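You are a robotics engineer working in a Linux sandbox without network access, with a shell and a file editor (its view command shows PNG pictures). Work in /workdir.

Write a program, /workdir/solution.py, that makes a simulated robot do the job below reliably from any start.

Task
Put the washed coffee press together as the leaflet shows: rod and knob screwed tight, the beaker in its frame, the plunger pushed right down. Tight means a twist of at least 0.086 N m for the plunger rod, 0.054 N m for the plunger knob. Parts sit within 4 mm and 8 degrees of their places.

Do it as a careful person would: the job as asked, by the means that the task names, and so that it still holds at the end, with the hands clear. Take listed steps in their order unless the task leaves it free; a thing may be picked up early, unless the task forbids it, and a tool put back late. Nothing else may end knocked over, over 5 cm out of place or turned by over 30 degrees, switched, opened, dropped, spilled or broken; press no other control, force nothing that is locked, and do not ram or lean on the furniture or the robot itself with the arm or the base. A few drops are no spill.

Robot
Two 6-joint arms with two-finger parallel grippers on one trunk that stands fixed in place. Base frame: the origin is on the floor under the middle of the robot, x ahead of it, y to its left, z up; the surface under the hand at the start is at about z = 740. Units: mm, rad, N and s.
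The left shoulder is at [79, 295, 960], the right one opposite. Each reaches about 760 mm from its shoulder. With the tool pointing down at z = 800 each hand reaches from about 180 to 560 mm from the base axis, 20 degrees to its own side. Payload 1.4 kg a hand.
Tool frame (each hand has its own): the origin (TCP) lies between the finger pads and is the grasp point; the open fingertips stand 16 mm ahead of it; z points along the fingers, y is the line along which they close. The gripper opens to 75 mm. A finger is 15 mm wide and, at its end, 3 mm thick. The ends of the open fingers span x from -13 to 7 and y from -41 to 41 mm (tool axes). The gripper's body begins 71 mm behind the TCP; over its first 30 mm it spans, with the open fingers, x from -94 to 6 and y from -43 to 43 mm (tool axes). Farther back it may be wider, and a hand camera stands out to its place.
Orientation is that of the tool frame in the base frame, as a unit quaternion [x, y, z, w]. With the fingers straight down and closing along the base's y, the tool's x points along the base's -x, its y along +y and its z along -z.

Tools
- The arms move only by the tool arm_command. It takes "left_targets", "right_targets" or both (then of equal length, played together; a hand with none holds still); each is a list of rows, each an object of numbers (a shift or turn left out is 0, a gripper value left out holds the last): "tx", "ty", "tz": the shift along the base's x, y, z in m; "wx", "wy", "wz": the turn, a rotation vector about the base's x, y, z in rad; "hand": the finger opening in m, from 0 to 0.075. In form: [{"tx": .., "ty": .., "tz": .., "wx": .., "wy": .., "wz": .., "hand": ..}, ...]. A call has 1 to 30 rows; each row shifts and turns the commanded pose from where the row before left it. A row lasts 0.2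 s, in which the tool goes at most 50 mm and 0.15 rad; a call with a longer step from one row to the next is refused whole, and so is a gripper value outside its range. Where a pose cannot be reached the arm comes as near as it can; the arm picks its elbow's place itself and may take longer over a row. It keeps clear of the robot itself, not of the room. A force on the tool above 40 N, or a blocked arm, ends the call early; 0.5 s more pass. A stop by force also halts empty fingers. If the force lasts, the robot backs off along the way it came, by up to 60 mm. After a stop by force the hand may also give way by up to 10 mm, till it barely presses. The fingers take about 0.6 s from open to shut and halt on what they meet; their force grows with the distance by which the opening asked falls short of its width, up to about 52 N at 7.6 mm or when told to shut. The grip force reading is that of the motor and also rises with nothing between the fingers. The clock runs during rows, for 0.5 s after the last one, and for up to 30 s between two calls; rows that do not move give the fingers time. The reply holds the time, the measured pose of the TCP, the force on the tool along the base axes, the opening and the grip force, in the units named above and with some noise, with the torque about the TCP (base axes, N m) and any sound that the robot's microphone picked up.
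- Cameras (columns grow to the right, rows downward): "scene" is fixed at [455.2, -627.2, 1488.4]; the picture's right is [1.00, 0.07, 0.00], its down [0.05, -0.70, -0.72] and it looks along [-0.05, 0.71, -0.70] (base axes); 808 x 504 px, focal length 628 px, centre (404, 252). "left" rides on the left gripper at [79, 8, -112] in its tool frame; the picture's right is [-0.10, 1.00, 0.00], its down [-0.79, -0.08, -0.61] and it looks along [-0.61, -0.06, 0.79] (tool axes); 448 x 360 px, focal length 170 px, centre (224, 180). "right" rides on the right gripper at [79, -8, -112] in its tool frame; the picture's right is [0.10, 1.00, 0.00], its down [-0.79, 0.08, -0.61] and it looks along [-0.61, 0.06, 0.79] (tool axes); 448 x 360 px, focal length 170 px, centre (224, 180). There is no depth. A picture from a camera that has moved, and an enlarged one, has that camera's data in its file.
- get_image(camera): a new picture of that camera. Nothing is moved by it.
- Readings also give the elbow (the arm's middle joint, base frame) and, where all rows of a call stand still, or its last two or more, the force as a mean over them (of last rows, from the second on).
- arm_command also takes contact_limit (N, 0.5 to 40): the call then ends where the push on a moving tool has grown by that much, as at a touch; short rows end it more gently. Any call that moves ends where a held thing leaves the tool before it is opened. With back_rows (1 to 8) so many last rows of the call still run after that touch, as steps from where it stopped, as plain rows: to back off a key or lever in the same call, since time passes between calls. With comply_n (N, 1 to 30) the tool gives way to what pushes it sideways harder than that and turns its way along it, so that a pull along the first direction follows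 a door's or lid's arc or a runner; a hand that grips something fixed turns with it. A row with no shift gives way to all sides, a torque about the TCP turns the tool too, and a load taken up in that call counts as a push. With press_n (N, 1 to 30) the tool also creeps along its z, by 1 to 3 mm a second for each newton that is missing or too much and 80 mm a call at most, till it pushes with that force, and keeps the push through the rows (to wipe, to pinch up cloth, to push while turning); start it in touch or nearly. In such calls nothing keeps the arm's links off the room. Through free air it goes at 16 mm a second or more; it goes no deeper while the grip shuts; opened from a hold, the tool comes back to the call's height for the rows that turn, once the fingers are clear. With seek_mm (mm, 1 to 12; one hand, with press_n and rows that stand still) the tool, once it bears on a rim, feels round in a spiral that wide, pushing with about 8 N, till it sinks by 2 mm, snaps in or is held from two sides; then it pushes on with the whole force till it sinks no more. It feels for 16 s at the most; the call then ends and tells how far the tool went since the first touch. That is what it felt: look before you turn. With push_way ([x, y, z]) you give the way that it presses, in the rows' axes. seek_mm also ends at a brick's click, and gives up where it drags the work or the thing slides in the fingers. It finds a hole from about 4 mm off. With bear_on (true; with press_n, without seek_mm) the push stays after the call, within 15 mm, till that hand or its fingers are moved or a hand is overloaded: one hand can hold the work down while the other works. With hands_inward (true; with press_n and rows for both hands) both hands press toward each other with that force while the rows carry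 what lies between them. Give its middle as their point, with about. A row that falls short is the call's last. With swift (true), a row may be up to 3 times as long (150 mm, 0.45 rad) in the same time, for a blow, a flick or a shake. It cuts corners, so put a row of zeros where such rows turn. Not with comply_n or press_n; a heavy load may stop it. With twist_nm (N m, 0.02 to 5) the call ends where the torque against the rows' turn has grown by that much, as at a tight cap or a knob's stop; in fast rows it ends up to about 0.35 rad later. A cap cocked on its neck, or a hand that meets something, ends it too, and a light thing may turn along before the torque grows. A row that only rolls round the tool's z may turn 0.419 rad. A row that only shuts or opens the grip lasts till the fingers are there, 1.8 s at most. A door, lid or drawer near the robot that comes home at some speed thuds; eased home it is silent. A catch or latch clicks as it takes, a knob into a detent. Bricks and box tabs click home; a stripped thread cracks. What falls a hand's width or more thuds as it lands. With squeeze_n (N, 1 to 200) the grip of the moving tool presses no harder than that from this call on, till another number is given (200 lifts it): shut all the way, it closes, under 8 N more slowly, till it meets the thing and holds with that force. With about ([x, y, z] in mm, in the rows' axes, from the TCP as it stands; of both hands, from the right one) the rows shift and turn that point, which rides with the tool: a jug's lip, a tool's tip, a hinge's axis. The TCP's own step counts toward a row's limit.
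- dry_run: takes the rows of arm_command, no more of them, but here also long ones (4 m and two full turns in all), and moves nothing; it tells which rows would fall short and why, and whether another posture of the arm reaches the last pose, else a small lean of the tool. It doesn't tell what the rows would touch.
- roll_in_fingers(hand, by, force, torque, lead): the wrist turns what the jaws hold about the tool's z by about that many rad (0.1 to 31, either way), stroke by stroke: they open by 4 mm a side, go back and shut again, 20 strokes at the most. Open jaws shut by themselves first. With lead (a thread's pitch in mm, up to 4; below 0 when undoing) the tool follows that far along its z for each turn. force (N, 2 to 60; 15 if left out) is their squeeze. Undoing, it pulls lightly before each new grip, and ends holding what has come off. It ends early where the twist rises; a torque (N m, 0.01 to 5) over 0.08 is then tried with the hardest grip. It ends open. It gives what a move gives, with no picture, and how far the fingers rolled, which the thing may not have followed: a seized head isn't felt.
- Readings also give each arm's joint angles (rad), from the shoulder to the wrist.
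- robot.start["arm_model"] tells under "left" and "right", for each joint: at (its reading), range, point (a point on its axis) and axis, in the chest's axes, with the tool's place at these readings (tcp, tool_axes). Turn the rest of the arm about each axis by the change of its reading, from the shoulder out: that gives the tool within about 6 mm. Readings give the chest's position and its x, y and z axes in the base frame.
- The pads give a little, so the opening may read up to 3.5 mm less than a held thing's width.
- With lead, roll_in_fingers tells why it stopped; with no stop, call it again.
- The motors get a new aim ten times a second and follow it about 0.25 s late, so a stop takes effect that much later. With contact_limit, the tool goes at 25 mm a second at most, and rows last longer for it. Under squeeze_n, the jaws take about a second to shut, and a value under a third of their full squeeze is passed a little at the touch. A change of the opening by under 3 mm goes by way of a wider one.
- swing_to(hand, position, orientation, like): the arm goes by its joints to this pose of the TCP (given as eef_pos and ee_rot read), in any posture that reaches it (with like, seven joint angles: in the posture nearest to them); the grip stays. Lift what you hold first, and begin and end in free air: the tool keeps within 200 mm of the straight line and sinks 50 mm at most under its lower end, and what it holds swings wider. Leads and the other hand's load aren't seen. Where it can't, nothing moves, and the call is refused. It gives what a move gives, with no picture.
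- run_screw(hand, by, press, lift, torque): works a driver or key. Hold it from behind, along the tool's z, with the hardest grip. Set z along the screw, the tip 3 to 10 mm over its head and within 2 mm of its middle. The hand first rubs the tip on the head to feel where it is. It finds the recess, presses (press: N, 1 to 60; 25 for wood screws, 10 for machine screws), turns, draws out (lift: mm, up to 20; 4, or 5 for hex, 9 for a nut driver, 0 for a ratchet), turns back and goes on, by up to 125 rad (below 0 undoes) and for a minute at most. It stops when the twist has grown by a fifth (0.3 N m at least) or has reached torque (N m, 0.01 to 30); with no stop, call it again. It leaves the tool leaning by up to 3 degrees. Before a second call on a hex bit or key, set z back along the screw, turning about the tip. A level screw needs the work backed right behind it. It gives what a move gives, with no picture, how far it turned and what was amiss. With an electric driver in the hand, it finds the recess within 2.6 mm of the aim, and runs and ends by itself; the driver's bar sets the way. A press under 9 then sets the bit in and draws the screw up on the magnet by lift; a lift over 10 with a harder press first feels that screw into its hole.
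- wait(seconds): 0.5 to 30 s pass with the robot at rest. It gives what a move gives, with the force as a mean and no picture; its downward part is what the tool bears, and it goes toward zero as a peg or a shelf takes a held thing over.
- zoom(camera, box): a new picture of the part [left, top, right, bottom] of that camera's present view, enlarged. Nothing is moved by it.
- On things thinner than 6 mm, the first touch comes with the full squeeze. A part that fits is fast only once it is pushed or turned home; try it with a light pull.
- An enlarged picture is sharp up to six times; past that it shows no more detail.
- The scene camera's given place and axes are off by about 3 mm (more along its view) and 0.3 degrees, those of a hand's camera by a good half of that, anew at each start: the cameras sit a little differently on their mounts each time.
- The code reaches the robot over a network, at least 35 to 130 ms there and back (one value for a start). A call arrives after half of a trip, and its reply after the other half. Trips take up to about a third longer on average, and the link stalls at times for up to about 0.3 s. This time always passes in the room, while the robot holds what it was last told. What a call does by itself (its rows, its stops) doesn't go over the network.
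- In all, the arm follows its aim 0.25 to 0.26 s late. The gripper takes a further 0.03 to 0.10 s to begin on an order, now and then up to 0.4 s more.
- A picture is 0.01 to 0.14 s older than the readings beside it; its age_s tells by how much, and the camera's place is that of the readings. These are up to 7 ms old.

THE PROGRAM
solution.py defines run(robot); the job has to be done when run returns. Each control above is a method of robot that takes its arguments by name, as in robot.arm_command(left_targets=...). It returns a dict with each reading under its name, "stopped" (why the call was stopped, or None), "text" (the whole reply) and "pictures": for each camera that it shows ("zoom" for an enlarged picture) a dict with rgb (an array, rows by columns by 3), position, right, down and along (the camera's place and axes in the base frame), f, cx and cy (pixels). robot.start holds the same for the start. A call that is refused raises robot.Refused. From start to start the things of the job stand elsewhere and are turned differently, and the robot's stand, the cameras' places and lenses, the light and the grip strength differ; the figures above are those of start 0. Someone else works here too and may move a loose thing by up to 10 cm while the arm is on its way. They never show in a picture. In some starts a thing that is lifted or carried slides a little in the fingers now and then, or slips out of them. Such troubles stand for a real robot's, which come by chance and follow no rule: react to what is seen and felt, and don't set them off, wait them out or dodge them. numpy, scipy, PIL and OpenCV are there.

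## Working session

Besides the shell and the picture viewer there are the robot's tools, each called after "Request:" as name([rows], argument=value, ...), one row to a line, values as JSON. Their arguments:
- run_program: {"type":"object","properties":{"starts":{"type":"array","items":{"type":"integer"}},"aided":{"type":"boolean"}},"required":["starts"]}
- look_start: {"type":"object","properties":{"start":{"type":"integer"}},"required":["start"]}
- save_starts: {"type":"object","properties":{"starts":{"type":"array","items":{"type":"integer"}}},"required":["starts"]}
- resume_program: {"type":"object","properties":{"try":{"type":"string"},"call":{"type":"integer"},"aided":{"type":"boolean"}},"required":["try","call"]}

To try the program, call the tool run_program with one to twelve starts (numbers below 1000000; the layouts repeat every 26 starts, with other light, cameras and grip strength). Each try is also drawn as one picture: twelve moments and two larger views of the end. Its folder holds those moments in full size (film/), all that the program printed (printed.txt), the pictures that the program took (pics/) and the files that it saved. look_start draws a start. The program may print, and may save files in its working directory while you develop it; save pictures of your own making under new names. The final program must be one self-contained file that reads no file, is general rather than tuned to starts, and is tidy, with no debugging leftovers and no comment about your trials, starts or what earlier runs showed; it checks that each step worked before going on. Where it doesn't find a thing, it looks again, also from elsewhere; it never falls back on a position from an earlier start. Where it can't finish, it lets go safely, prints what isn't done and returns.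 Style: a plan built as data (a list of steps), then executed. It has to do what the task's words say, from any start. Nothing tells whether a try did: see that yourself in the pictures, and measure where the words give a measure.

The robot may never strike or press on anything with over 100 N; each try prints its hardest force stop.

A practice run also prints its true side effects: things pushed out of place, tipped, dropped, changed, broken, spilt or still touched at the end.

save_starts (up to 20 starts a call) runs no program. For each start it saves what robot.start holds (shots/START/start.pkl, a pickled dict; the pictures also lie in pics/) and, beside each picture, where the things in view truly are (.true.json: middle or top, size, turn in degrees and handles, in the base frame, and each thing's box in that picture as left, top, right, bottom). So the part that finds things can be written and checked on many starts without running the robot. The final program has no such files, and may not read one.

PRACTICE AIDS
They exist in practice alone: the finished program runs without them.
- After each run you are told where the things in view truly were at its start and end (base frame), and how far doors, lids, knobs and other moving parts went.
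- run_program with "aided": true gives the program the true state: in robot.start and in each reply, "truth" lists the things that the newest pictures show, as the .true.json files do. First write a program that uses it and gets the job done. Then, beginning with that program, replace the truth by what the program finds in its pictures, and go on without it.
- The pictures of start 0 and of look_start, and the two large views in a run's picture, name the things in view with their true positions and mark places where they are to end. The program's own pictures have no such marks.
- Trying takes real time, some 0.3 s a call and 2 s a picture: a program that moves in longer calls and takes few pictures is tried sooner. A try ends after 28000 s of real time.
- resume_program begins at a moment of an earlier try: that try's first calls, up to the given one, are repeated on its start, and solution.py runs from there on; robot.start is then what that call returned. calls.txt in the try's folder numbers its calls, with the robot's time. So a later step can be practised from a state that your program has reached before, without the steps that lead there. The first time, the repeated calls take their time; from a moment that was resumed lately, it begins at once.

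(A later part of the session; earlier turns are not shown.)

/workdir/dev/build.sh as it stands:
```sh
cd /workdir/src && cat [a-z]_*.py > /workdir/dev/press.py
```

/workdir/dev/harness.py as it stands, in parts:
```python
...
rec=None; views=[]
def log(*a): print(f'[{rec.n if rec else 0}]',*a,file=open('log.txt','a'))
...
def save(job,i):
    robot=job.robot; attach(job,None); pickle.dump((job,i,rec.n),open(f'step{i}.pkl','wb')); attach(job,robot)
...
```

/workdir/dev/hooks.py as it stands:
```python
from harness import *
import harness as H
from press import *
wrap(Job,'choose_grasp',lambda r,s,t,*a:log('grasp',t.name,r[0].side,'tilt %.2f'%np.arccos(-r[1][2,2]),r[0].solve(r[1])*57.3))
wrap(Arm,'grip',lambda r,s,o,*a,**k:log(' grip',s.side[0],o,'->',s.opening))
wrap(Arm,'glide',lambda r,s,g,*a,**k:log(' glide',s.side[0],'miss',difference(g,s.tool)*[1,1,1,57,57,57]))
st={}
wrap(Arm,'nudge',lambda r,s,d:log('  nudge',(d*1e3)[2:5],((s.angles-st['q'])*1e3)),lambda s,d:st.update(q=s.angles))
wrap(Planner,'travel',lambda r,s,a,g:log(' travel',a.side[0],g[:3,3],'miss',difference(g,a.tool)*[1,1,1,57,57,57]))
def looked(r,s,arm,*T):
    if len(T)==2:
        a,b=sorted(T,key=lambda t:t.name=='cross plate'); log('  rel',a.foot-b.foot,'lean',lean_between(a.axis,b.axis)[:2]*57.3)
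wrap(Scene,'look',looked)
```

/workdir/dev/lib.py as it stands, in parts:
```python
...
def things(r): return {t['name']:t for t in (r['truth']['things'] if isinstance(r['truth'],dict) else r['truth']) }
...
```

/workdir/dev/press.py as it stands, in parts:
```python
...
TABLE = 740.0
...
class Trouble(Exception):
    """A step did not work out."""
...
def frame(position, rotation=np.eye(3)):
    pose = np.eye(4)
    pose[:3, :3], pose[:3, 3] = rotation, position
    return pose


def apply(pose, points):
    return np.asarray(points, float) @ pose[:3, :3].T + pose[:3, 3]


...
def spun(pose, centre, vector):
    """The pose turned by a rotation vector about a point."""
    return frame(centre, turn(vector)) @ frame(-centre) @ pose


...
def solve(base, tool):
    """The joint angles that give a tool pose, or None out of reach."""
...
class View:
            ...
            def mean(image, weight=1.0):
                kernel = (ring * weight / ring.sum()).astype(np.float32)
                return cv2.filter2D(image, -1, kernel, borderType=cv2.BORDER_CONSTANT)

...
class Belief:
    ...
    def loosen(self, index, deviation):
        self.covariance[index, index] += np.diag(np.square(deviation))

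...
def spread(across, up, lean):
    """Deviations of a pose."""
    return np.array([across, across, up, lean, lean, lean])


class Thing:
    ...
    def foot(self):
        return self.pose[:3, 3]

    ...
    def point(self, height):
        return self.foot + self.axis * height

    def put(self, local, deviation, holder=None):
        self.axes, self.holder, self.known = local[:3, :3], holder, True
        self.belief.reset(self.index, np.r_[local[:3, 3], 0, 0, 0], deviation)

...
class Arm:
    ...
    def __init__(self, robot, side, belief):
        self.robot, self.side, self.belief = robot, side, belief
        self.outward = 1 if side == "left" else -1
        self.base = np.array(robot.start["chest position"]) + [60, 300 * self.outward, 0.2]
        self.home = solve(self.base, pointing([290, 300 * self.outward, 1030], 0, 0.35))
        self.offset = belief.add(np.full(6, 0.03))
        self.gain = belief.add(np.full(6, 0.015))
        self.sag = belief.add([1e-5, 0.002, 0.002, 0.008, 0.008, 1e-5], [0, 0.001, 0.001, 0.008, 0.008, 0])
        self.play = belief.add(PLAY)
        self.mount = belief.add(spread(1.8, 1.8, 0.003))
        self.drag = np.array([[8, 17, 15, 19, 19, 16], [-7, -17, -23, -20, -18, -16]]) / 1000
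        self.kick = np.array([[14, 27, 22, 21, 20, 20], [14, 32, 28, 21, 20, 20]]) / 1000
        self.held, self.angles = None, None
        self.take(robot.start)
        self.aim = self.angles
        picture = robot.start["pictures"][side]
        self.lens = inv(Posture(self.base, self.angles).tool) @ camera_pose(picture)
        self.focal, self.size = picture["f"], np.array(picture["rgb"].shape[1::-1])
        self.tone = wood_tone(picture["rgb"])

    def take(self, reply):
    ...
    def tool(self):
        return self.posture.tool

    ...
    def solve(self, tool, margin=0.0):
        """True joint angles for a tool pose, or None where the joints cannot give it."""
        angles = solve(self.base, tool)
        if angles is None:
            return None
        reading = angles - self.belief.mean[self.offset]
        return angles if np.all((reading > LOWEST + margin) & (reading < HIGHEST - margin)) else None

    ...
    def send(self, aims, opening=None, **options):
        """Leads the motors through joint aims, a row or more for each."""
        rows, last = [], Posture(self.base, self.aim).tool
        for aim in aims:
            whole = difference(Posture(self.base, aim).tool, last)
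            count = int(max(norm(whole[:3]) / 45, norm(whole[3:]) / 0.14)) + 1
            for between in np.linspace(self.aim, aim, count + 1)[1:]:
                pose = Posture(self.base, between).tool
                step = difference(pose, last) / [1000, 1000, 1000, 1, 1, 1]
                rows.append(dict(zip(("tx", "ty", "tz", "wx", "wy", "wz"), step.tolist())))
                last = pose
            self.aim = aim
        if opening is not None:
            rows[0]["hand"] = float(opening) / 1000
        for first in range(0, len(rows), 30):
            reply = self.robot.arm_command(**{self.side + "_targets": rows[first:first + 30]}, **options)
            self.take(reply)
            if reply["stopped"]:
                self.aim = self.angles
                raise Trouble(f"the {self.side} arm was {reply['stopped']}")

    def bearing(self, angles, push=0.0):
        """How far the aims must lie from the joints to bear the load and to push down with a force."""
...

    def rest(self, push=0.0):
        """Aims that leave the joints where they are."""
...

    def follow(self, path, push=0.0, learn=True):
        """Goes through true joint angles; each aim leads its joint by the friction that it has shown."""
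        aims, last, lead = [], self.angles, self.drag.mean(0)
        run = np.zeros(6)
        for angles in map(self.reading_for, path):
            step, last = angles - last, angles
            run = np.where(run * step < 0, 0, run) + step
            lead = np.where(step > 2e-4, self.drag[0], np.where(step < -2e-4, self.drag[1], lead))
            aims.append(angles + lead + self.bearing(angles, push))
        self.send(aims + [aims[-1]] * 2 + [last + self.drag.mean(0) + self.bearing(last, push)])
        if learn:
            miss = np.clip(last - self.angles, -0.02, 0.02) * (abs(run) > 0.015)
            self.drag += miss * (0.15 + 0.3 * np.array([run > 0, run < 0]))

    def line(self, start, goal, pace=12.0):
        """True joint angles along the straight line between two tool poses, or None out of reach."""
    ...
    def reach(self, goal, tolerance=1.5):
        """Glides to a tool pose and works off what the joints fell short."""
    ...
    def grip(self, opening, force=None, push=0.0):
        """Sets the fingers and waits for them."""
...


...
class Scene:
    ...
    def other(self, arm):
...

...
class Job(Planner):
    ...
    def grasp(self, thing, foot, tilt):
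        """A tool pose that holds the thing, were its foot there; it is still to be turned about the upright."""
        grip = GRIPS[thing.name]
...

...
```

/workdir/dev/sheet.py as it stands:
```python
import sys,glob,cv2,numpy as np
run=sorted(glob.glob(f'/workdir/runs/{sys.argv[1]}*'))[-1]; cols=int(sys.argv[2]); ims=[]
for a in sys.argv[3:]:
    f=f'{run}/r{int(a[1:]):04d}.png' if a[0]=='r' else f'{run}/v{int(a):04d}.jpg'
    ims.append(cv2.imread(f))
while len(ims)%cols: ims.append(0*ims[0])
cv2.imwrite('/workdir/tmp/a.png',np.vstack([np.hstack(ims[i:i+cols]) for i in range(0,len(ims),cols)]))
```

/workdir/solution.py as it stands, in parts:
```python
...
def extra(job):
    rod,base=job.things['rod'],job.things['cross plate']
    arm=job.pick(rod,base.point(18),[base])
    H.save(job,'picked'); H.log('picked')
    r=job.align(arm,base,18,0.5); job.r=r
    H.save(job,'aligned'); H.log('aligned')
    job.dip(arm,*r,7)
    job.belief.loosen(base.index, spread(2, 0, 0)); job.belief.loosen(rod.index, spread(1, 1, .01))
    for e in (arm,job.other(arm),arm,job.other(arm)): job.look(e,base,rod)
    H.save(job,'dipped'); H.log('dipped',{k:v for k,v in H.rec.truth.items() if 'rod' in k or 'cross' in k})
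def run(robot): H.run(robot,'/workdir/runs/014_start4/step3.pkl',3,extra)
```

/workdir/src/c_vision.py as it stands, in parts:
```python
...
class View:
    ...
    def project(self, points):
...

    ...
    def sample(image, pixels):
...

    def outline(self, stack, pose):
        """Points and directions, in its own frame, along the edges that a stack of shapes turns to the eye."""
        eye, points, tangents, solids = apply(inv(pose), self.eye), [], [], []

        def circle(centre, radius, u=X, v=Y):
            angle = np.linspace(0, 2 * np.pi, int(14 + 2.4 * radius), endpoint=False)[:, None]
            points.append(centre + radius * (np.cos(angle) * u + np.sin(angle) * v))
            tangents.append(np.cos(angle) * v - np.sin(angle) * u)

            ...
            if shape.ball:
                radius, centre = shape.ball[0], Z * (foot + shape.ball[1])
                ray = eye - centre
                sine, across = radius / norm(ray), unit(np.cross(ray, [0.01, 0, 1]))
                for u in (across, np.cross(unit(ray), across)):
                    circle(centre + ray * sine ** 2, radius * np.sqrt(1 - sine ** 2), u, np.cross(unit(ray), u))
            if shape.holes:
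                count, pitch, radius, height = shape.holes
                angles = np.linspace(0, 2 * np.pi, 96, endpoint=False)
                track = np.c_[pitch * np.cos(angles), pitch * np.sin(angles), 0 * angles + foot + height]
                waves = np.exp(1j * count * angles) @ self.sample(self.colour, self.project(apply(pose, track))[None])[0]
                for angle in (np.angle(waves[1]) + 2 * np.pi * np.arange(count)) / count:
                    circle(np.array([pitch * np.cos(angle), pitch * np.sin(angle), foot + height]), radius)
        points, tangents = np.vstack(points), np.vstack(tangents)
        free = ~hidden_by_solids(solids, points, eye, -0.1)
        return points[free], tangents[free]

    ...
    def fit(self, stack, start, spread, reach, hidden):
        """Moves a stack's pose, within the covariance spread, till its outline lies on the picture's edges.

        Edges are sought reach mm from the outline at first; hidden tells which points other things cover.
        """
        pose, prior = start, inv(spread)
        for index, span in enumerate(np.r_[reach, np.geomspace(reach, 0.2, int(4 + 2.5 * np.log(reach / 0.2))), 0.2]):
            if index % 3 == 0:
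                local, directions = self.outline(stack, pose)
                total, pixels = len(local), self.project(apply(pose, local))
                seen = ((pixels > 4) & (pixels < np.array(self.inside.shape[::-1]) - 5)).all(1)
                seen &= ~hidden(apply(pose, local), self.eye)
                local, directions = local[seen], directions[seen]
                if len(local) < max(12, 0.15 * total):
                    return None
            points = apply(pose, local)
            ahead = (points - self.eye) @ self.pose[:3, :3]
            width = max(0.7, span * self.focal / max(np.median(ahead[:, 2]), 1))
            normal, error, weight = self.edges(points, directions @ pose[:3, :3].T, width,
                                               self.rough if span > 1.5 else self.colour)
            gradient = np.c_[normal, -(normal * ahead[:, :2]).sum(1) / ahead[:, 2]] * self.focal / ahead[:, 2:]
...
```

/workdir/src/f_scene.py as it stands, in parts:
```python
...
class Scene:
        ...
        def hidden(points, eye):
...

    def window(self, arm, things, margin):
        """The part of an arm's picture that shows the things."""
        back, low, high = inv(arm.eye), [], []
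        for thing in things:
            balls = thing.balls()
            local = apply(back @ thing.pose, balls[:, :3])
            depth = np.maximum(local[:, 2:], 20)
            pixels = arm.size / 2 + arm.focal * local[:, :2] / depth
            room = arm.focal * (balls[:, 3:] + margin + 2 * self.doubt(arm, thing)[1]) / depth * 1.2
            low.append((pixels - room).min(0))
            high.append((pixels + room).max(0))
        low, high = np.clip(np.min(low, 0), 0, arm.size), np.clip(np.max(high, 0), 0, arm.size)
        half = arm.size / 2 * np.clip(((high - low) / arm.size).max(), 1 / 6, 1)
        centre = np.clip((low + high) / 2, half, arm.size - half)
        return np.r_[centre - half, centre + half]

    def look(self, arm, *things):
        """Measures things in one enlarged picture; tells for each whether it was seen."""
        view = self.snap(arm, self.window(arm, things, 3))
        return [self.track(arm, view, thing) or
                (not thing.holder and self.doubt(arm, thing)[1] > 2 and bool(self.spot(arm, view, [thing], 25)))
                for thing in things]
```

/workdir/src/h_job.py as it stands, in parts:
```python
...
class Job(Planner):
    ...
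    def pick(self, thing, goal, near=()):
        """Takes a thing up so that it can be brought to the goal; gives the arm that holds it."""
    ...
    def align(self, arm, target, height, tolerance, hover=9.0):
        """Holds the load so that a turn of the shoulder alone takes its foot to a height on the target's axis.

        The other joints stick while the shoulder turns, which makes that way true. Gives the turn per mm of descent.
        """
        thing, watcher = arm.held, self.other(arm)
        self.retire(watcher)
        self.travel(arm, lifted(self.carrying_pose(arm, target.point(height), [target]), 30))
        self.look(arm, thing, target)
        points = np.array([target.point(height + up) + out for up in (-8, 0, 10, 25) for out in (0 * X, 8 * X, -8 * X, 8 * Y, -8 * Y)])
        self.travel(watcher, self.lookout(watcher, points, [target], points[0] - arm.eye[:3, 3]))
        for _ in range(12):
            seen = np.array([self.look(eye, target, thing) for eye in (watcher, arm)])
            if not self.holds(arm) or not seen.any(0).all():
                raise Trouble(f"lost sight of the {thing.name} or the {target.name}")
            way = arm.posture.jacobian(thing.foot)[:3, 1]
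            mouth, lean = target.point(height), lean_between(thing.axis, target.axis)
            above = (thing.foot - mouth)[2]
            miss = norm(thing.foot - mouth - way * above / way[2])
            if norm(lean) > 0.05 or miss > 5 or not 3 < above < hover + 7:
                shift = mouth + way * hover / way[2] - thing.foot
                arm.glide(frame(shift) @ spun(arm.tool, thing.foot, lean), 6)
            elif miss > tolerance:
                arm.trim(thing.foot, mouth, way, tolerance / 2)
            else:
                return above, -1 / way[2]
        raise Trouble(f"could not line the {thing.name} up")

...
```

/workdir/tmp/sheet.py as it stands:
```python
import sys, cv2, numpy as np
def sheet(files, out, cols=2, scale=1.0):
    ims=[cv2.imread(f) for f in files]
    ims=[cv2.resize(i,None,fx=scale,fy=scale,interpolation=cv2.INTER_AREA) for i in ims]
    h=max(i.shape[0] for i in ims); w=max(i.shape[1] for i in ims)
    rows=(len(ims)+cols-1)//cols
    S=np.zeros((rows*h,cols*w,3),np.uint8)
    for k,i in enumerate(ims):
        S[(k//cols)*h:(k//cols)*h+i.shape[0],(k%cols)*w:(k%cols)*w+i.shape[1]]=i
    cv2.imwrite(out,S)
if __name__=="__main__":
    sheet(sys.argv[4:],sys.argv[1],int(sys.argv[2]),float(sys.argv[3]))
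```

View /workdir/tmp/a.png

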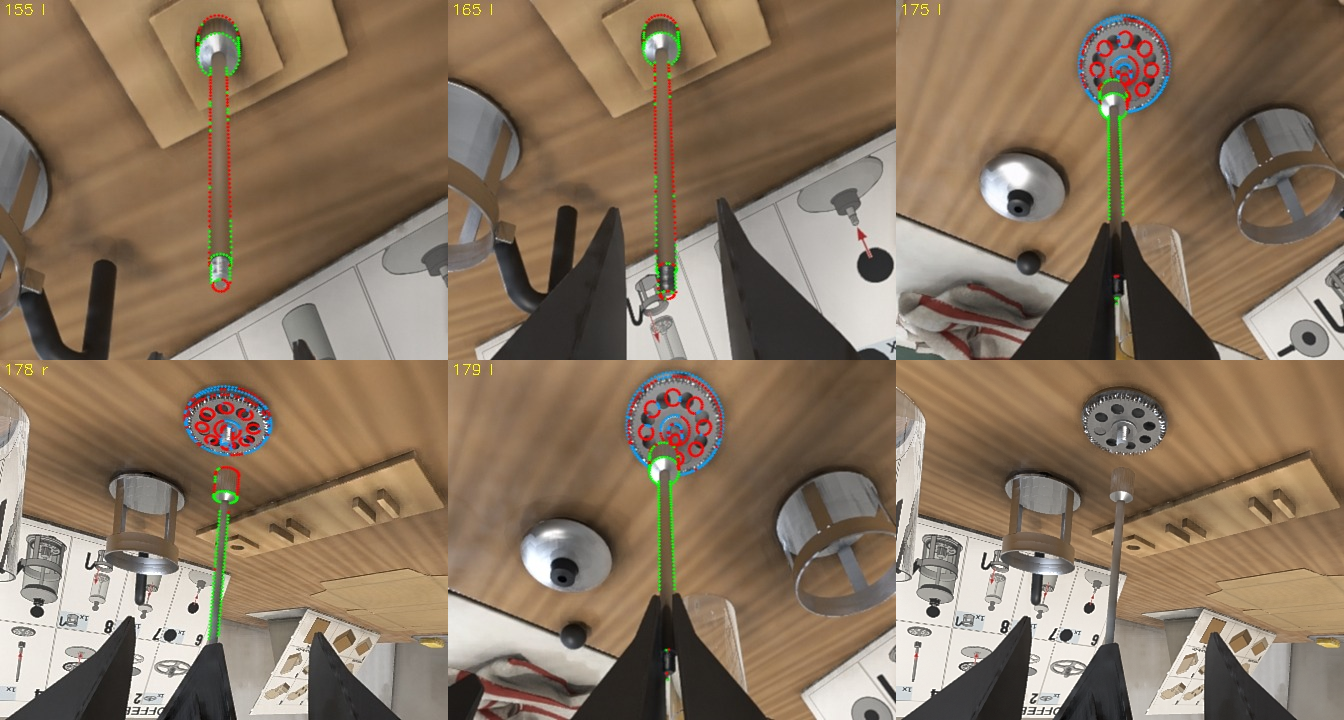

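```bash
cd /workdir; python3 - <<'E'
p='src/c_vision.py'; s=open(p).read()
old=s[s.index("                angles = np.linspace(0, 2 * np.pi, 96, endpoint=False)\n"):s.index("                    circle(np.array([pitch")]
new='''                angles = np.linspace(0, 2 * np.pi, 96, endpoint=False)
                tracks = apply(pose, [np.c_[out * np.cos(angles), out * np.sin(angles), 0 * angles + foot + height]
                                      for out in pitch + radius * np.array([0, -1.4, 1.3])])
                middle, inner, outer = self.sample(self.colour, self.project(tracks))
                odd = np.minimum(norm(middle - inner, axis=1), norm(middle - outer, axis=1))
                phase = np.angle(np.exp(1j * count * angles) @ (odd * ~hidden(tracks[0], self.eye)))
                for angle in (phase + 2 * np.pi * np.arange(count)) / count:
'''
s=s.replace(old,new).replace("def outline(self, stack, pose):","def outline(self, stack, pose, hidden):").replace("self.outline(stack, pose)","self.outline(stack, pose, hidden)")
s=s.replace('''                total, pixels = len(local), self.project(apply(pose, local))
                seen = ((pixels > 4) & (pixels < np.array(self.inside.shape[::-1]) - 5)).all(1)
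                seen &= ~hidden(apply(pose, local), self.eye)
''','''                pixels = self.project(apply(pose, local))
                seen = ((pixels > 4) & (pixels < np.array(self.inside.shape[::-1]) - 5)).all(1)
                total = (len(local) + seen.sum()) / 2
                seen &= ~hidden(apply(pose, local), self.eye)
''')
open(p,'w').write(s)
p='src/f_scene.py'; s=open(p).read()
s=s.replace('''    def window(self, arm, things, margin):
        """The part of an arm's picture that shows the things."""
        back, low, high = inv(arm.eye), [], []
        for thing in things:
            balls = thing.balls()
''','''    def window(self, arm, things, margin, near=None):
        """The part of an arm's picture that shows the things, or what of them is near a point."""
        back, low, high = inv(arm.eye), [], []
        for thing in things:
            balls = thing.balls()
            if near is not None:
                distance = norm(apply(thing.pose, balls[:, :3]) - near, axis=1)
                balls = balls[distance < max(45, distance.min() + 28)]
''').replace("def look(self, arm, *things):","def look(self, arm, *things, near=None):").replace("self.window(arm, things, 3)","self.window(arm, things, 3, near)")
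open(p,'w').write(s)
p='src/h_job.py'; s=open(p).read()
s=s.replace("self.look(eye, target, thing) for eye","self.look(eye, target, thing, near=target.point(height)) for eye")
open(p,'w').write(s)
E
sed -i 's/def looked(r,s,arm,\*T):/def looked(r,s,arm,*T,**k):/' dev/hooks.py
sh dev/build.sh
python3 - <<'E'
s=open('/workdir/solution.py').read()
s=s.replace("""    arm=job.pick(rod,base.point(18),[base])
    H.save(job,'picked'); H.log('picked')
""","    arm=rod.holder\n").replace("job.look(e,base,rod)","job.look(e,base,rod,near=rod.foot)").replace("014_start4/step3.pkl',3","016_start4/steppicked.pkl',3")
open('/workdir/solution.py','w').write(s)
s=open('/workdir/dev/harness.py').read()
s=s.replace("    try:\n        for i,","    if isinstance(first,str): first=99\n    try:\n        for i,")
open('/workdir/dev/harness.py','w').write(s)
E
```

```text
(no output)
```

Request:
resume_program(try="016_start4", call=172, aided=true)

```text
start 4: the program ran to its end; ended at 289 s after 15 calls; force stops 0; side effects: press rod is still touched; picture: runs/017_start4/film.png
truly, at the start (base frame, mm): cross plate middle [367.0, -20.0, 749.0], turned -124.0 degrees; mesh disc middle [320.0, 136.0, 759.0], turned -90.0 degrees; spring plate middle [415.0, 135.0, 760.0], turned -90.0 degrees; press lid middle [350.0, -143.0, 759.0], turned -54.0 degrees; glass beaker middle [491.0, -142.0, 799.0], turned 106.0 degrees; press frame middle [513.0, 12.0, 793.0], turned 31.0 degrees; plunger rod middle [495.0, 135.0, 822.0], turned 180.0 degrees; plunger knob middle [397.0, -231.0, 752.0], turned -162.0 degrees; drying board middle [400.0, 135.0, 749.0], turned -90.0 degrees; pizza box lid flap middle [435.0, 378.0, 741.0], turned to 0.0 degrees (shut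 90.0, open 0.0); tea towel middle [387.0, -407.0, 757.0]
truly, at the end (base frame, mm): cross plate middle [364.0, -17.0, 749.0], turned -124.0 degrees; mesh disc middle [363.0, -17.0, 743.0], turned -147.0 degrees; spring plate middle [363.0, -17.0, 745.0], turned -121.0 degrees; press lid middle [350.0, -143.0, 759.0], turned -54.0 degrees; glass beaker middle [491.0, -142.0, 799.0], turned 106.0 degrees; press frame middle [513.0, 12.0, 793.0], turned 31.0 degrees; plunger rod middle [364.0, -18.0, 832.0], turned 152.0 degrees; plunger knob middle [397.0, -231.0, 752.0], turned -162.0 degrees; drying board middle [400.0, 135.0, 749.0], turned -90.0 degrees; tea towel middle [387.0, -407.0, 757.0]; leaflet middle [740.0, 48.0, 873.0], turned -79.0 degrees; pizza box lid flap middle [435.0, 378.0, 741.0], turned to 0.0 degrees (shut 90.0, open 0.0)
truly, parts that move: pizza box lid flap turns from 90 (shut) to 0 (open) degrees: 0 at the start, 0 to 0 on the way, 0 at the end; pizza box left lid wing turns from 90 (shut) to 0 (open) degrees: 0 at the start, 0 to 0 on the way, 0 at the end; pizza box lid turns from 90 (shut) to 0 (open) degrees: 0 at the start, 0 to 0 on the way, 0 at the end; pizza box right lid wing turns from 90 (shut) to 0 (open) degrees: 0 at the start, 0 to 0 on the way, 0 at the end
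```

```bash
cd /workdir; cut -c1-420 runs/017_start4/log.txt; python3 dev/sheet.py 017 3 181 182 184 185 r186 r187
```

```text
[172] END
[174]  travel l [359.8  -8.8 919.3] miss [ 2.7  1.   1.2  0.1 -0.3 -0.3]
[175]    l rod ok q0.68 n137 s1.0 sd3.4 [ 0.2 -1.2  0.2]
[175]    l cross  ok q0.53 n407 s4.0 sd1.8 [-0.1 -0.1 -0. ]
[175]   rel [-5.2 -3.8 46.6] lean [-0.2 -0.6]
[177]  travel r [277.7 -79.1 913.5] miss [ 0.4  0.2 -0.7 -0.  -0.2  0.3]
[178]    r cross  ok q0.53 n440 s2.0 sd2.5 [-0.1 -0.  -0. ]
[178]    r rod ok q0.61 n78 s1.0 sd2.0 [ 0.4 -0.4 -0.4]
[178]   rel [-4.7 -4.3 46.2] lean [ 0.  -0.4]
[179]    l cross  ok q0.52 n407 s3.9 sd0.2 [-0.1 -0.1 -0. ]
[179]    l rod ok q0.67 n84 s1.0 sd0.4 [-0.1  0.  -0. ]
[179]   rel [-4.8 -4.4 46.3] lean [ 0.1 -0.4]
[180]  glide l miss [-1.1  0.3 -3.1  0.2  0.2 -0.3]
[181]    r cross  ok q0.51 n440 s1.1 sd0.2 [-0.  0. -0.]
[181]    r rod ok q0.53 n78 s0.8 sd1.2 [-0.6 -0.1 -0.5]
[181]   rel [ 3.7 -3.7 29.7] lean [0.3 0.2]
[182]    l cross  ok q0.55 n391 s3.7 sd0.9 [-0.1 -0.1 -0. ]
[182]    l rod ok q0.59 n84 s0.6 sd0.3 [-0.  0. -0.]
[182]   rel [ 3.6 -3.8 29.8] lean [0.3 0.2]
[182] aligned
[184]    l cross  ok q0.57 n345 s3.8 sd2.2 [-0.2 -0.2 -0. ]
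[184]    l rod ok q0.63 n96 s0.3 sd1.3 [-0.1  0.  -0.1]
[184]   rel [-0.5  0.4 16.8] lean [-0.8 -0.9]
[185]    r cross  ok q0.54 n376 s1.0 sd1.0 [-0.2 -0.3  0. ]
[185]    r rod ok q0.59 n76 s0.7 sd1.1 [-0.   0.1  0.2]
[185]   rel [-0.6  0.5 17. ] lean [-0.8 -0.9]
[186]    l cross  ok q0.57 n345 s3.9 sd0.2 [-0.1 -0.1 -0. ]
[186]    l rod ok q0.63 n92 s0.3 sd0.4 [-0. -0.  0.]
[186]   rel [-0.6  0.5 17.1] lean [-0.8 -0.9]
[187]    r cross  ok q0.53 n376 s0.8 sd0.2 [-0.  -0.1  0. ]
[187]    r rod ok q0.60 n76 s0.6 sd0.5 [ 0.  0. -0.]
[187]   rel [-0.6  0.5 17.1] lean [-0.8 -0.9]
[187] dipped {'cross plate': {'name': 'cross plate', 'centre': [364.0, -17.0, 749.0], 'size': [58.0, 58.0, 18.0], 'yaw': -124.0, 'tilt': 0, 'foot_top_z': [740.0, 758.0]}, 'plunger rod': {'name': 'plunger rod', 'centre': [364.0, -18.0, 832.0], 'size': [16.0, 16.0, 148.0], 'yaw': 152.0, 'tilt': 1, 'foot_top_z': [758.0, 906.0]}}
```

View /workdir/tmp/a.png

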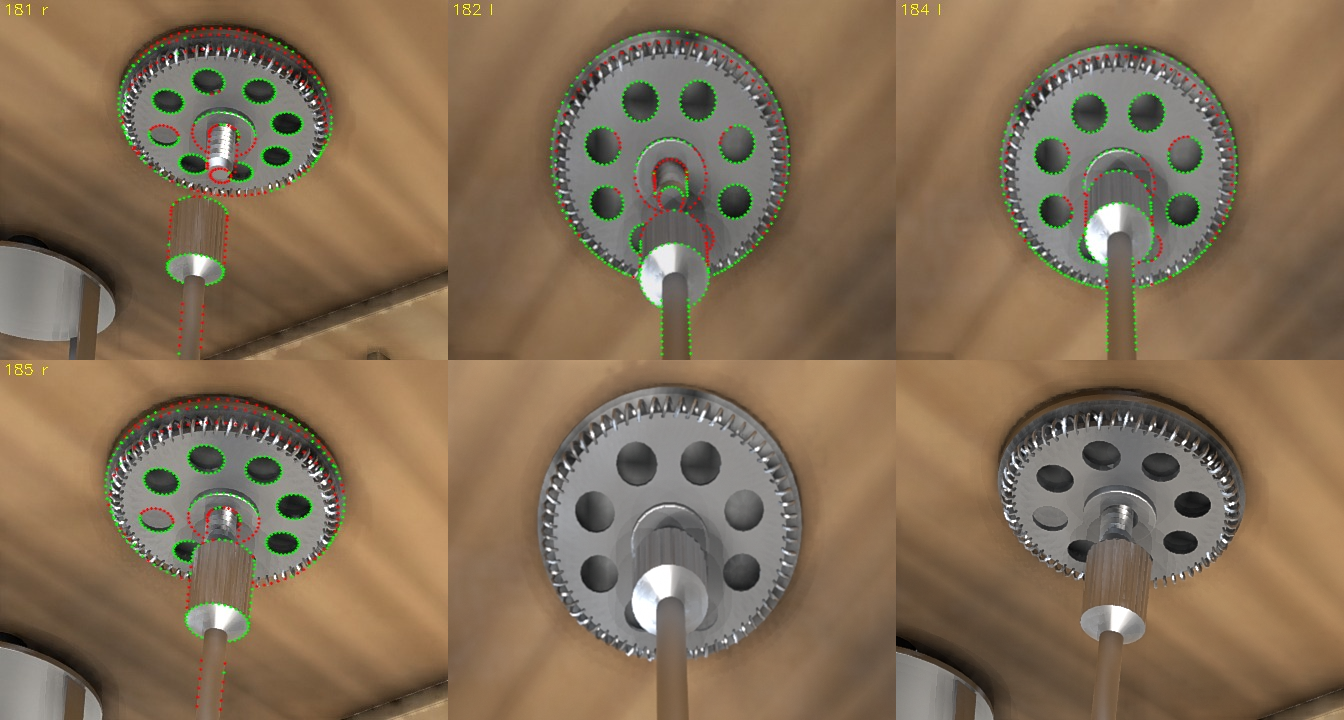

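```bash
cd /workdir; cat > solution.py <<'E'
import sys; sys.path.insert(0,'/workdir/dev')
import harness as H, hooks
from press import *
def tr():
    T=H.rec.truth; return [(k[:9],T[k]['centre'],T[k]['yaw'],T[k]['tilt'],T[k]['foot_top_z']) for k in ('cross plate','plunger rod')]
def extra(job):
    rod,base=job.things['rod'],job.things['cross plate']; arm=rod.holder; w=job.other(arm); H.VERBOSE=False
    def see(tag):
        r=H.rec.last; a=(r.get('left_wrist_force'),r.get('left_moment'),arm.opening)
        job.belief.loosen(base.index, spread(1, 0, 0)); job.belief.loosen(rod.index, spread(.5, .5, .01))
        job.look(w,base,rod,near=rod.foot); job.look(arm,base,rod,near=rod.foot); H.log(tag,a,'q',arm.angles*57.3,tr())
    arm.send([arm.rest(3)]*4); see('press 3')
    H.log({k:v for k,v in H.rec.truth.items() if 'mesh' in k or 'spring' in k})
    for push,ang in((3,.5),(3,.5),(6,.4)):
        t,c=arm.tool,base.foot
        path=[arm.solve(spun(t,c,-Z*a),-.06) for a in np.linspace(0,ang,7)[1:]]
        arm.follow(path,push,learn=False); see(f'turn {ang} push {push}')
    H.save(job,'turned')
def run(robot): H.run(robot,'/workdir/runs/017_start4/stepdipped.pkl',3,extra)
E
```

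```text
(no output)
```

Request:
resume_program(try="017_start4", call=187, aided=true)

```text
start 4: the program ran to its end; ended at 302 s after 12 calls; force stops 0; side effects: press rod is still touched; picture: runs/018_start4/film.png
truly, at the start (base frame, mm): cross plate middle [367.0, -20.0, 749.0], turned -124.0 degrees; mesh disc middle [320.0, 136.0, 759.0], turned -90.0 degrees; spring plate middle [415.0, 135.0, 760.0], turned -90.0 degrees; press lid middle [350.0, -143.0, 759.0], turned -54.0 degrees; glass beaker middle [491.0, -142.0, 799.0], turned 106.0 degrees; press frame middle [513.0, 12.0, 793.0], turned 31.0 degrees; plunger rod middle [495.0, 135.0, 822.0], turned 180.0 degrees; plunger knob middle [397.0, -231.0, 752.0], turned -162.0 degrees; drying board middle [400.0, 135.0, 749.0], turned -90.0 degrees; pizza box lid flap middle [435.0, 378.0, 741.0], turned to 0.0 degrees (shut 90.0, open 0.0); tea towel middle [387.0, -407.0, 757.0]
truly, at the end (base frame, mm): cross plate middle [367.0, -14.0, 750.0], turned -137.0 degrees; mesh disc middle [366.0, -13.0, 744.0], turned -160.0 degrees; spring plate middle [366.0, -14.0, 746.0], turned -134.0 degrees; press lid middle [350.0, -143.0, 759.0], turned -54.0 degrees; glass beaker middle [491.0, -142.0, 799.0], turned 106.0 degrees; press frame middle [513.0, 12.0, 793.0], turned 31.0 degrees; plunger rod middle [366.0, -18.0, 828.0], turned 75.0 degrees; plunger knob middle [397.0, -231.0, 752.0], turned -162.0 degrees; drying board middle [400.0, 135.0, 749.0], turned -90.0 degrees; tea towel middle [387.0, -407.0, 757.0]; leaflet middle [740.0, 48.0, 873.0], turned -79.0 degrees; pizza box lid flap middle [435.0, 378.0, 741.0], turned to 0.0 degrees (shut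 90.0, open 0.0)
truly, parts that move: pizza box lid flap turns from 90 (shut) to 0 (open) degrees: 0 at the start, 0 to 0 on the way, 0 at the end; pizza box left lid wing turns from 90 (shut) to 0 (open) degrees: 0 at the start, 0 to 0 on the way, 0 at the end; pizza box lid turns from 90 (shut) to 0 (open) degrees: 0 at the start, 0 to 0 on the way, 0 at the end
```

```bash
cd /workdir; cut -c1-420 runs/018_start4/log.txt
```

```text
[187] END
[189]   rel [ 1.   0.7 15.1] lean [-0.9 -0.9]
[190]    l cross  NO q0.57 n347 s7.5 sd0.7 
[190]   rel [ 1.1  0.8 15. ] lean [-0.9 -1. ]
[190] press 3 ([0.6, -1.7, 0.9], [-0.02, 0.01, -0.02], 4.6) q [-47.8  33.9  79.8  49.1  -0.5  -2.2] [('cross pla', [363.0, -17.0, 749.0], -124.0, 0, [740.0, 758.0]), ('plunger r', [364.0, -18.0, 831.0], 152.0, 1, [757.0, 905.0])]
[190] {'mesh disc': {'name': 'mesh disc', 'centre': [363.0, -17.0, 743.0], 'size': [60.0, 60.0, 1.0], 'yaw': -147.0, 'tilt': 0, 'foot_top_z': [742.0, 743.0]}, 'spring plate': {'name': 'spring plate', 'centre': [363.0, -17.0, 745.0], 'size': [59.0, 59.0, 4.0], 'yaw': -121.0, 'tilt': 0, 'foot_top_z': [743.0, 747.0]}}
[192]    r cross  NO q0.51 n370 s6.3 sd1.0 
[192]   rel [ 2.5  3.9 11.6] lean [-1.8 -0.8]
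[193]    l cross  NO q0.58 n344 s5.3 sd1.6 
[193]   rel [ 2.5  3.9 11.6] lean [-1.7 -0.8]
[193] turn 0.5 push 3 ([1.5, -0.8, 1.1], [-0.04, -0.01, 0.05], 4.6) q [-48.   35.2  78.2  51.6   5.4  24.5] [('cross pla', [364.0, -14.0, 750.0], -131.0, 2, [740.0, 760.0]), ('plunger r', [365.0, -16.0, 828.0], 124.0, 2, [754.0, 902.0])]
[195]    r cross  NO q0.48 n368 s6.4 sd1.4 
[195]   rel [ 4.5  4.3 11.3] lean [-2.4 -0.2]
[196]    l cross  NO q0.57 n349 s6.0 sd1.9 
[196]   rel [ 4.4  4.3 11.4] lean [-2.4 -0.2]
[196] turn 0.5 push 3 ([1.5, -0.6, 2.8], [0.01, 0.05, 0.0], 4.6) q [-48.3  37.1  74.9  57.5   9.7  51.6] [('cross pla', [366.0, -14.0, 750.0], -136.0, 2, [739.0, 761.0]), ('plunger r', [366.0, -17.0, 828.0], 97.0, 2, [754.0, 902.0])]
[198]    r cross  NO q0.52 n362 s5.5 sd1.7 
[198]   rel [ 4.9  3.9 11.1] lean [-2.4  0.4]
[199]   rel [ 0.6 -0.6 12.5] lean [-2.   0.1]
[199] turn 0.4 push 6 ([0.6, -0.3, 4.0], [-0.04, 0.05, 0.02], 4.6) q [-48.5  38.7  72.3  63.4  11.6  73.7] [('cross pla', [367.0, -14.0, 750.0], -137.0, 2, [739.0, 761.0]), ('plunger r', [366.0, -18.0, 828.0], 75.0, 3, [754.0, 902.0])]
```

```bash
cd /workdir; python3 - <<'E'
p='src/e_arm.py'; s=open(p).read()
s=s.replace('''        """Leads the motors through joint aims, a row or more for each."""''','''        """Leads the motors through joint aims, a row or more for each; tells whether a twist ended that."""''')
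s=s.replace('''                self.aim = self.angles
                raise Trouble(f"the {self.side} arm was {reply['stopped']}")
''','''                self.aim = self.angles
                if "twist_nm" in options:
                    return True
                raise Trouble(f"the {self.side} arm was {reply['stopped']}")
        return False
''')
s=s.replace("def follow(self, path, push=0.0, learn=True):","def follow(self, path, push=0.0, learn=True, **options):")
s=s.replace('''        self.send(aims + [aims[-1]] * 2 + [last + self.drag.mean(0) + self.bearing(last, push)])
        if learn:''','''        if self.send(aims + [aims[-1]] * 2 + [last + self.drag.mean(0) + self.bearing(last, push)], **options):
            return True
        if learn:''')
s=s.replace('''np.array([run > 0, run < 0]))
''','''np.array([run > 0, run < 0]))
        return False
''')
open(p,'w').write(s)
E
sh dev/build.sh
cat > solution.py <<'E'
import sys; sys.path.insert(0,'/workdir/dev')
import harness as H, hooks
from press import *
def tr():
    T=H.rec.truth; return [(T[k]['centre'],T[k]['yaw'],T[k]['tilt']) for k in ('cross plate','plunger rod')]
def extra(job):
    rod,base=job.things['rod'],job.things['cross plate']; arm=rod.holder; w=job.other(arm); H.VERBOSE=False
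    base.parts={'cross plate':0,'mesh disc':2.1,'spring plate':3.2}
    arm.grip(20); arm.held=None
    def stand(h): 
        rod.put(frame(base.foot+Z*h),spread(1,2,.004))
    base.put(frame([*base.foot[:2],TABLE]),spread(3,.2,.003)); job.look(w,base); stand(14)
    def arc(t,c,ang): return [arm.solve(spun(t,c,-Z*a),-.06) for a in np.linspace(0,ang,int(abs(ang)/.12)+3)[1:]]
    for k in range(14):
        job.belief.loosen(base.index,spread(2,0,0)); job.look(w,base); stand(rod.foot[2]-TABLE); job.look(w,rod,near=rod.foot)
        h=rod.foot[2]-TABLE
        rad=np.arctan2(*(base.foot-arm.base)[1::-1])
        goal=spun(job.grasp(rod,rod.foot,.26),rod.foot,Z*(rad+1.5))
        back=np.arctan2(*arm.tool[1::-1,1])-np.arctan2(*goal[1::-1,1]); back=-((-back)%(2*np.pi))
        arm.follow(arc(spun(goal,rod.foot,Z*back),rod.foot,back)); arm.reach(goal)
        arm.grip(0,45); arm.grip(0,45,8)
        st=arm.follow(arc(arm.tool,rod.foot,3.0),8,learn=False,twist_nm=.13); r=H.rec.last
        H.log('STROKE',k,'h %.1f'%h,st,r['stopped'],r['left_wrist_force'],r['left_moment'],'j5 %.2f'%arm.angles[5],tr())
        if st: print(r['text'][:700]); H.save(job,'tight'); break
        arm.grip(20)
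def run(robot): H.run(robot,'/workdir/runs/018_start4/stepturned.pkl',3,extra)
E
```

```text
(no output)
```

Request:
resume_program(try="018_start4", call=199, aided=true)

```text
start 4: the program ran to its end; ended at 491 s after 94 calls; force stops 0; side effects: none; picture: runs/019_start4/film.png
truly, at the start (base frame, mm): cross plate middle [367.0, -20.0, 749.0], turned -124.0 degrees; mesh disc middle [320.0, 136.0, 759.0], turned -90.0 degrees; spring plate middle [415.0, 135.0, 760.0], turned -90.0 degrees; press lid middle [350.0, -143.0, 759.0], turned -54.0 degrees; glass beaker middle [491.0, -142.0, 799.0], turned 106.0 degrees; press frame middle [513.0, 12.0, 793.0], turned 31.0 degrees; plunger rod middle [495.0, 135.0, 822.0], turned 180.0 degrees; plunger knob middle [397.0, -231.0, 752.0], turned -162.0 degrees; drying board middle [400.0, 135.0, 749.0], turned -90.0 degrees; pizza box lid flap middle [435.0, 378.0, 741.0], turned to 0.0 degrees (shut 90.0, open 0.0); tea towel middle [387.0, -407.0, 757.0]
truly, at the end (base frame, mm): cross plate middle [406.0, -14.0, 767.0], turned 133.0 degrees; mesh disc middle [408.0, -13.0, 768.0], turned 173.0 degrees; spring plate middle [406.0, -15.0, 768.0], turned 141.0 degrees; press lid middle [350.0, -143.0, 759.0], turned -54.0 degrees; glass beaker middle [491.0, -142.0, 799.0], turned 106.0 degrees; press frame middle [514.0, 11.0, 793.0], turned 38.0 degrees; plunger rod middle [342.0, -57.0, 754.0], turned -56.0 degrees; plunger knob middle [397.0, -231.0, 752.0], turned -162.0 degrees; drying board middle [400.0, 135.0, 749.0], turned -90.0 degrees; tea towel middle [387.0, -407.0, 757.0]; leaflet middle [740.0, 48.0, 873.0], turned -79.0 degrees; pizza box lid flap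 middle [435.0, 378.0, 741.0], turned to 0.0 degrees (shut 90.0, open 0.0)
truly, parts that move: pizza box lid flap turns from 90 (shut) to 0 (open) degrees: 0 at the start, 0 to 0 on the way, 0 at the end
clock: 491.3
left_eef_pos: [347.5, -63.9, 856.0]
left_ee_rot: [0.775, 0.61, -0.125, 0.108]
left_wrist_force: [-0.5, 1.2, 0.0]
left_moment: [-0.01, -0.04, -0.13]
left_opening: 0.0
left_grasp_force: 7.9
left_joint angles: [0.885, 0.712, 0.0, 1.337, 0.873, 1.318, -0.897]
left_elbow: [182.2, 151.4, 1161.8]
right_eef_pos: [278.6, -87.6, 907.9]
right_ee_rot: [-0.322, 0.85, 0.161, 0.385]
right_wrist_force: [-1.0, 0.6, 0.3]
right_moment: [0.06, 0.01, -0.02]
right_opening: 75.0
right_grasp_force: 0.2
right_joint angles: [0.771, -0.377, 0.0, 2.627, 0.03, 1.583, 0.042]
right_elbow: [6.4, -354.1, 1207.2]
left joints allow a turn about the tool's z of: [1.222, -2.967]
chest position: [0.0, -0.1, 960.0]
c
```

```bash
cd /workdir; grep -v -e nudge -e grip -e glide runs/019_start4/log.txt | cut -c1-260
```

```text
[199] END
[218] STROKE 0 h 12.3 False None [3.4, -3.3, 4.2] [0.29, -0.13, 0.06] j5 1.58 [([432.0, 5.0, 766.0], 86.0, 41), ([389.0, -24.0, 824.0], -62.0, 42)]
[220]    r cross  NO q0.10 n357 s-1.0 sd2.0 
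[220]    spot r []
[221]    r rod NO q0.18 n91 s-1.0 sd1.9 
[237] STROKE 1 h 12.2 False None [0.8, -0.6, 1.3] [-0.03, 0.08, -0.05] j5 1.63 [([406.0, -14.0, 767.0], 133.0, 99), ([342.0, -57.0, 754.0], -56.0, 99)]
[239]    r cross  NO q0.08 n356 s-1.0 sd2.8 
[239]    spot r []
[240]    r rod NO q0.19 n91 s-1.0 sd1.9 
[256] STROKE 2 h 12.2 False None [3.2, -3.4, 0.7] [-0.03, 0.07, -0.12] j5 1.57 [([406.0, -14.0, 767.0], 133.0, 99), ([342.0, -57.0, 754.0], -56.0, 99)]
[258]    r cross  NO q0.08 n358 s-1.0 sd3.5 
[258]    spot r []
[259]    r rod NO q0.21 n90 s-1.0 sd1.9 
[275] STROKE 3 h 12.1 False None [4.4, -4.6, 1.1] [-0.01, 0.09, -0.07] j5 1.49 [([406.0, -14.0, 767.0], 133.0, 99), ([342.0, -57.0, 754.0], -56.0, 99)]
[277]    r cross  NO q0.09 n344 s-1.0 sd4.0 
[277]    spot r []
[278]    r rod NO q0.22 n89 s-1.0 sd1.9 
[293] STROKE 4 h 12.1 True stopped in row 28 (left hand): the torque grew by the amount asked; the commanded pose is now the measured one [-0.5, 1.2, 0.0] [-0.01, -0.04, -0.13] j5 0.90 [([406.0, -14.0, 767.0], 133.0, 99), ([342.0, -57.0, 754.0], -56.0, 99)]
```

```bash
cd /workdir; head -24 runs/019_start4/log.txt | cut -c1-200; sed -n 198,222p runs/019_start4/calls.txt | tr '\n' ';'; ls runs/019_start4/pics | head -30 | tr '\n' ' '; ls runs/019_start4/film | tr '\n' ' '
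```

```text
[199] END
[200]  grip l 20 -> 19.5
[205]  glide l miss [ 10.2 -41.7   1.1 -10.   -3.3   6.5]
[206]  glide l miss [  9.  -41.6  -0.1 -10.   -2.9   6.1]
[207]  glide l miss [  9.8 -40.2   1.9  -9.5  -3.1   5.7]
[208]  glide l miss [  8.4 -39.    1.5  -9.3  -2.8   5.7]
[209]   nudge [  -0.8 -138.8  114.1] [ 1.3  1.5 -6.8 16.5 -4.8 20.9]
[210]   nudge [  -0.9 -151.8  124. ] [ 0.8  0.3 -6.8  4.  -2.3 16. ]
[211]   nudge [  -0.8 -150.7  131.4] [ 1.4 -1.5  2.2 -4.1  2.3 17. ]
[212]   nudge [  -0.8 -151.6  133.7] [-0.1  0.  -1.2 -6.2  3.1 14.1]
[213]   nudge [  -0.8 -146.4  132.1] [-0.2 -0.6 -3.5 -2.1  0.1 12. ]
[214]   nudge [  -0.8 -142.   134.2] [-0.1  0.2 -0.3 -5.4  4.   8.9]
[215]  grip l 0 -> 4.6
[216]  grip l 0 -> 4.6
[218] STROKE 0 h 12.3 False None [3.4, -3.3, 4.2] [0.29, -0.13, 0.06] j5 1.58 [([432.0, 5.0, 766.0], 86.0, 41), ([389.0, -24.0, 824.0], -62.0, 42)]
[219]  grip l 20 -> 19.7
[220]    r cross  NO q0.10 n357 s-1.0 sd2.0 
[220]    spot r []
[221]    r rod NO q0.18 n91 s-1.0 sd1.9 
[224]  glide l miss [ 18.9 -31.7   0.4  -7.6  -5.2   5.9]
[225]  glide l miss [ 18.9 -29.8   1.5  -6.9  -5.    5.9]
[226]  glide l miss [ 17.9 -28.5   1.1  -6.7  -4.7   5.9]
[227]  glide l miss [ 16.9 -27.5   0.1  -6.5  -4.5   5.8]
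[228]   nudge [  -0.9 -128.3   34.9] [ 0.3 -0.3  1.1  7.3  1.9 23.1]
198 300.9 s zoom;199 301.5 s zoom;200 303.3 s arm_command;201 303.3 s zoom;202 303.9 s zoom;203 304.5 s zoom;204 311.2 s arm_command;205 313.4 s arm_command;206 315.6 s arm_command;207 317.8 s arm_command;208 320.0 s arm_command;209 321.0 s arm_command;210 321.9 s arm_command;211 322.9 s arm_command;212 323.9 s arm_command;213 324.9 s arm_command;214 325.8 s arm_command;215 327.6 s arm_command;216 329.4 s arm_command;217 340.0 s arm_command;218 340.8 s arm_command;219 342.6 s arm_command;220 342.6 s zoom;221 343.2 s zoom;222 350.0 s arm_command;238_zoom.json 238_zoom.png 240_zoom.json 240_zoom.png 241_zoom.json 241_zoom.png 243_zoom.json 243_zoom.png 262_zoom.json 262_zoom.png 263_zoom.json 263_zoom.png 283_zoom.json 283_zoom.png 284_zoom.json 284_zoom.png 303_zoom.json 303_zoom.png 304_zoom.json 304_zoom.png 324_zoom.json 324_zoom.png 325_zoom.json 325_zoom.png 00_288s.png 01_304s.png 02_320s.png 03_340s.png 04_359s.png 05_379s.png 06_379s.png 07_399s.png 08_426s.png 09_454s.png 10_479s.png 11_491s.png 
```

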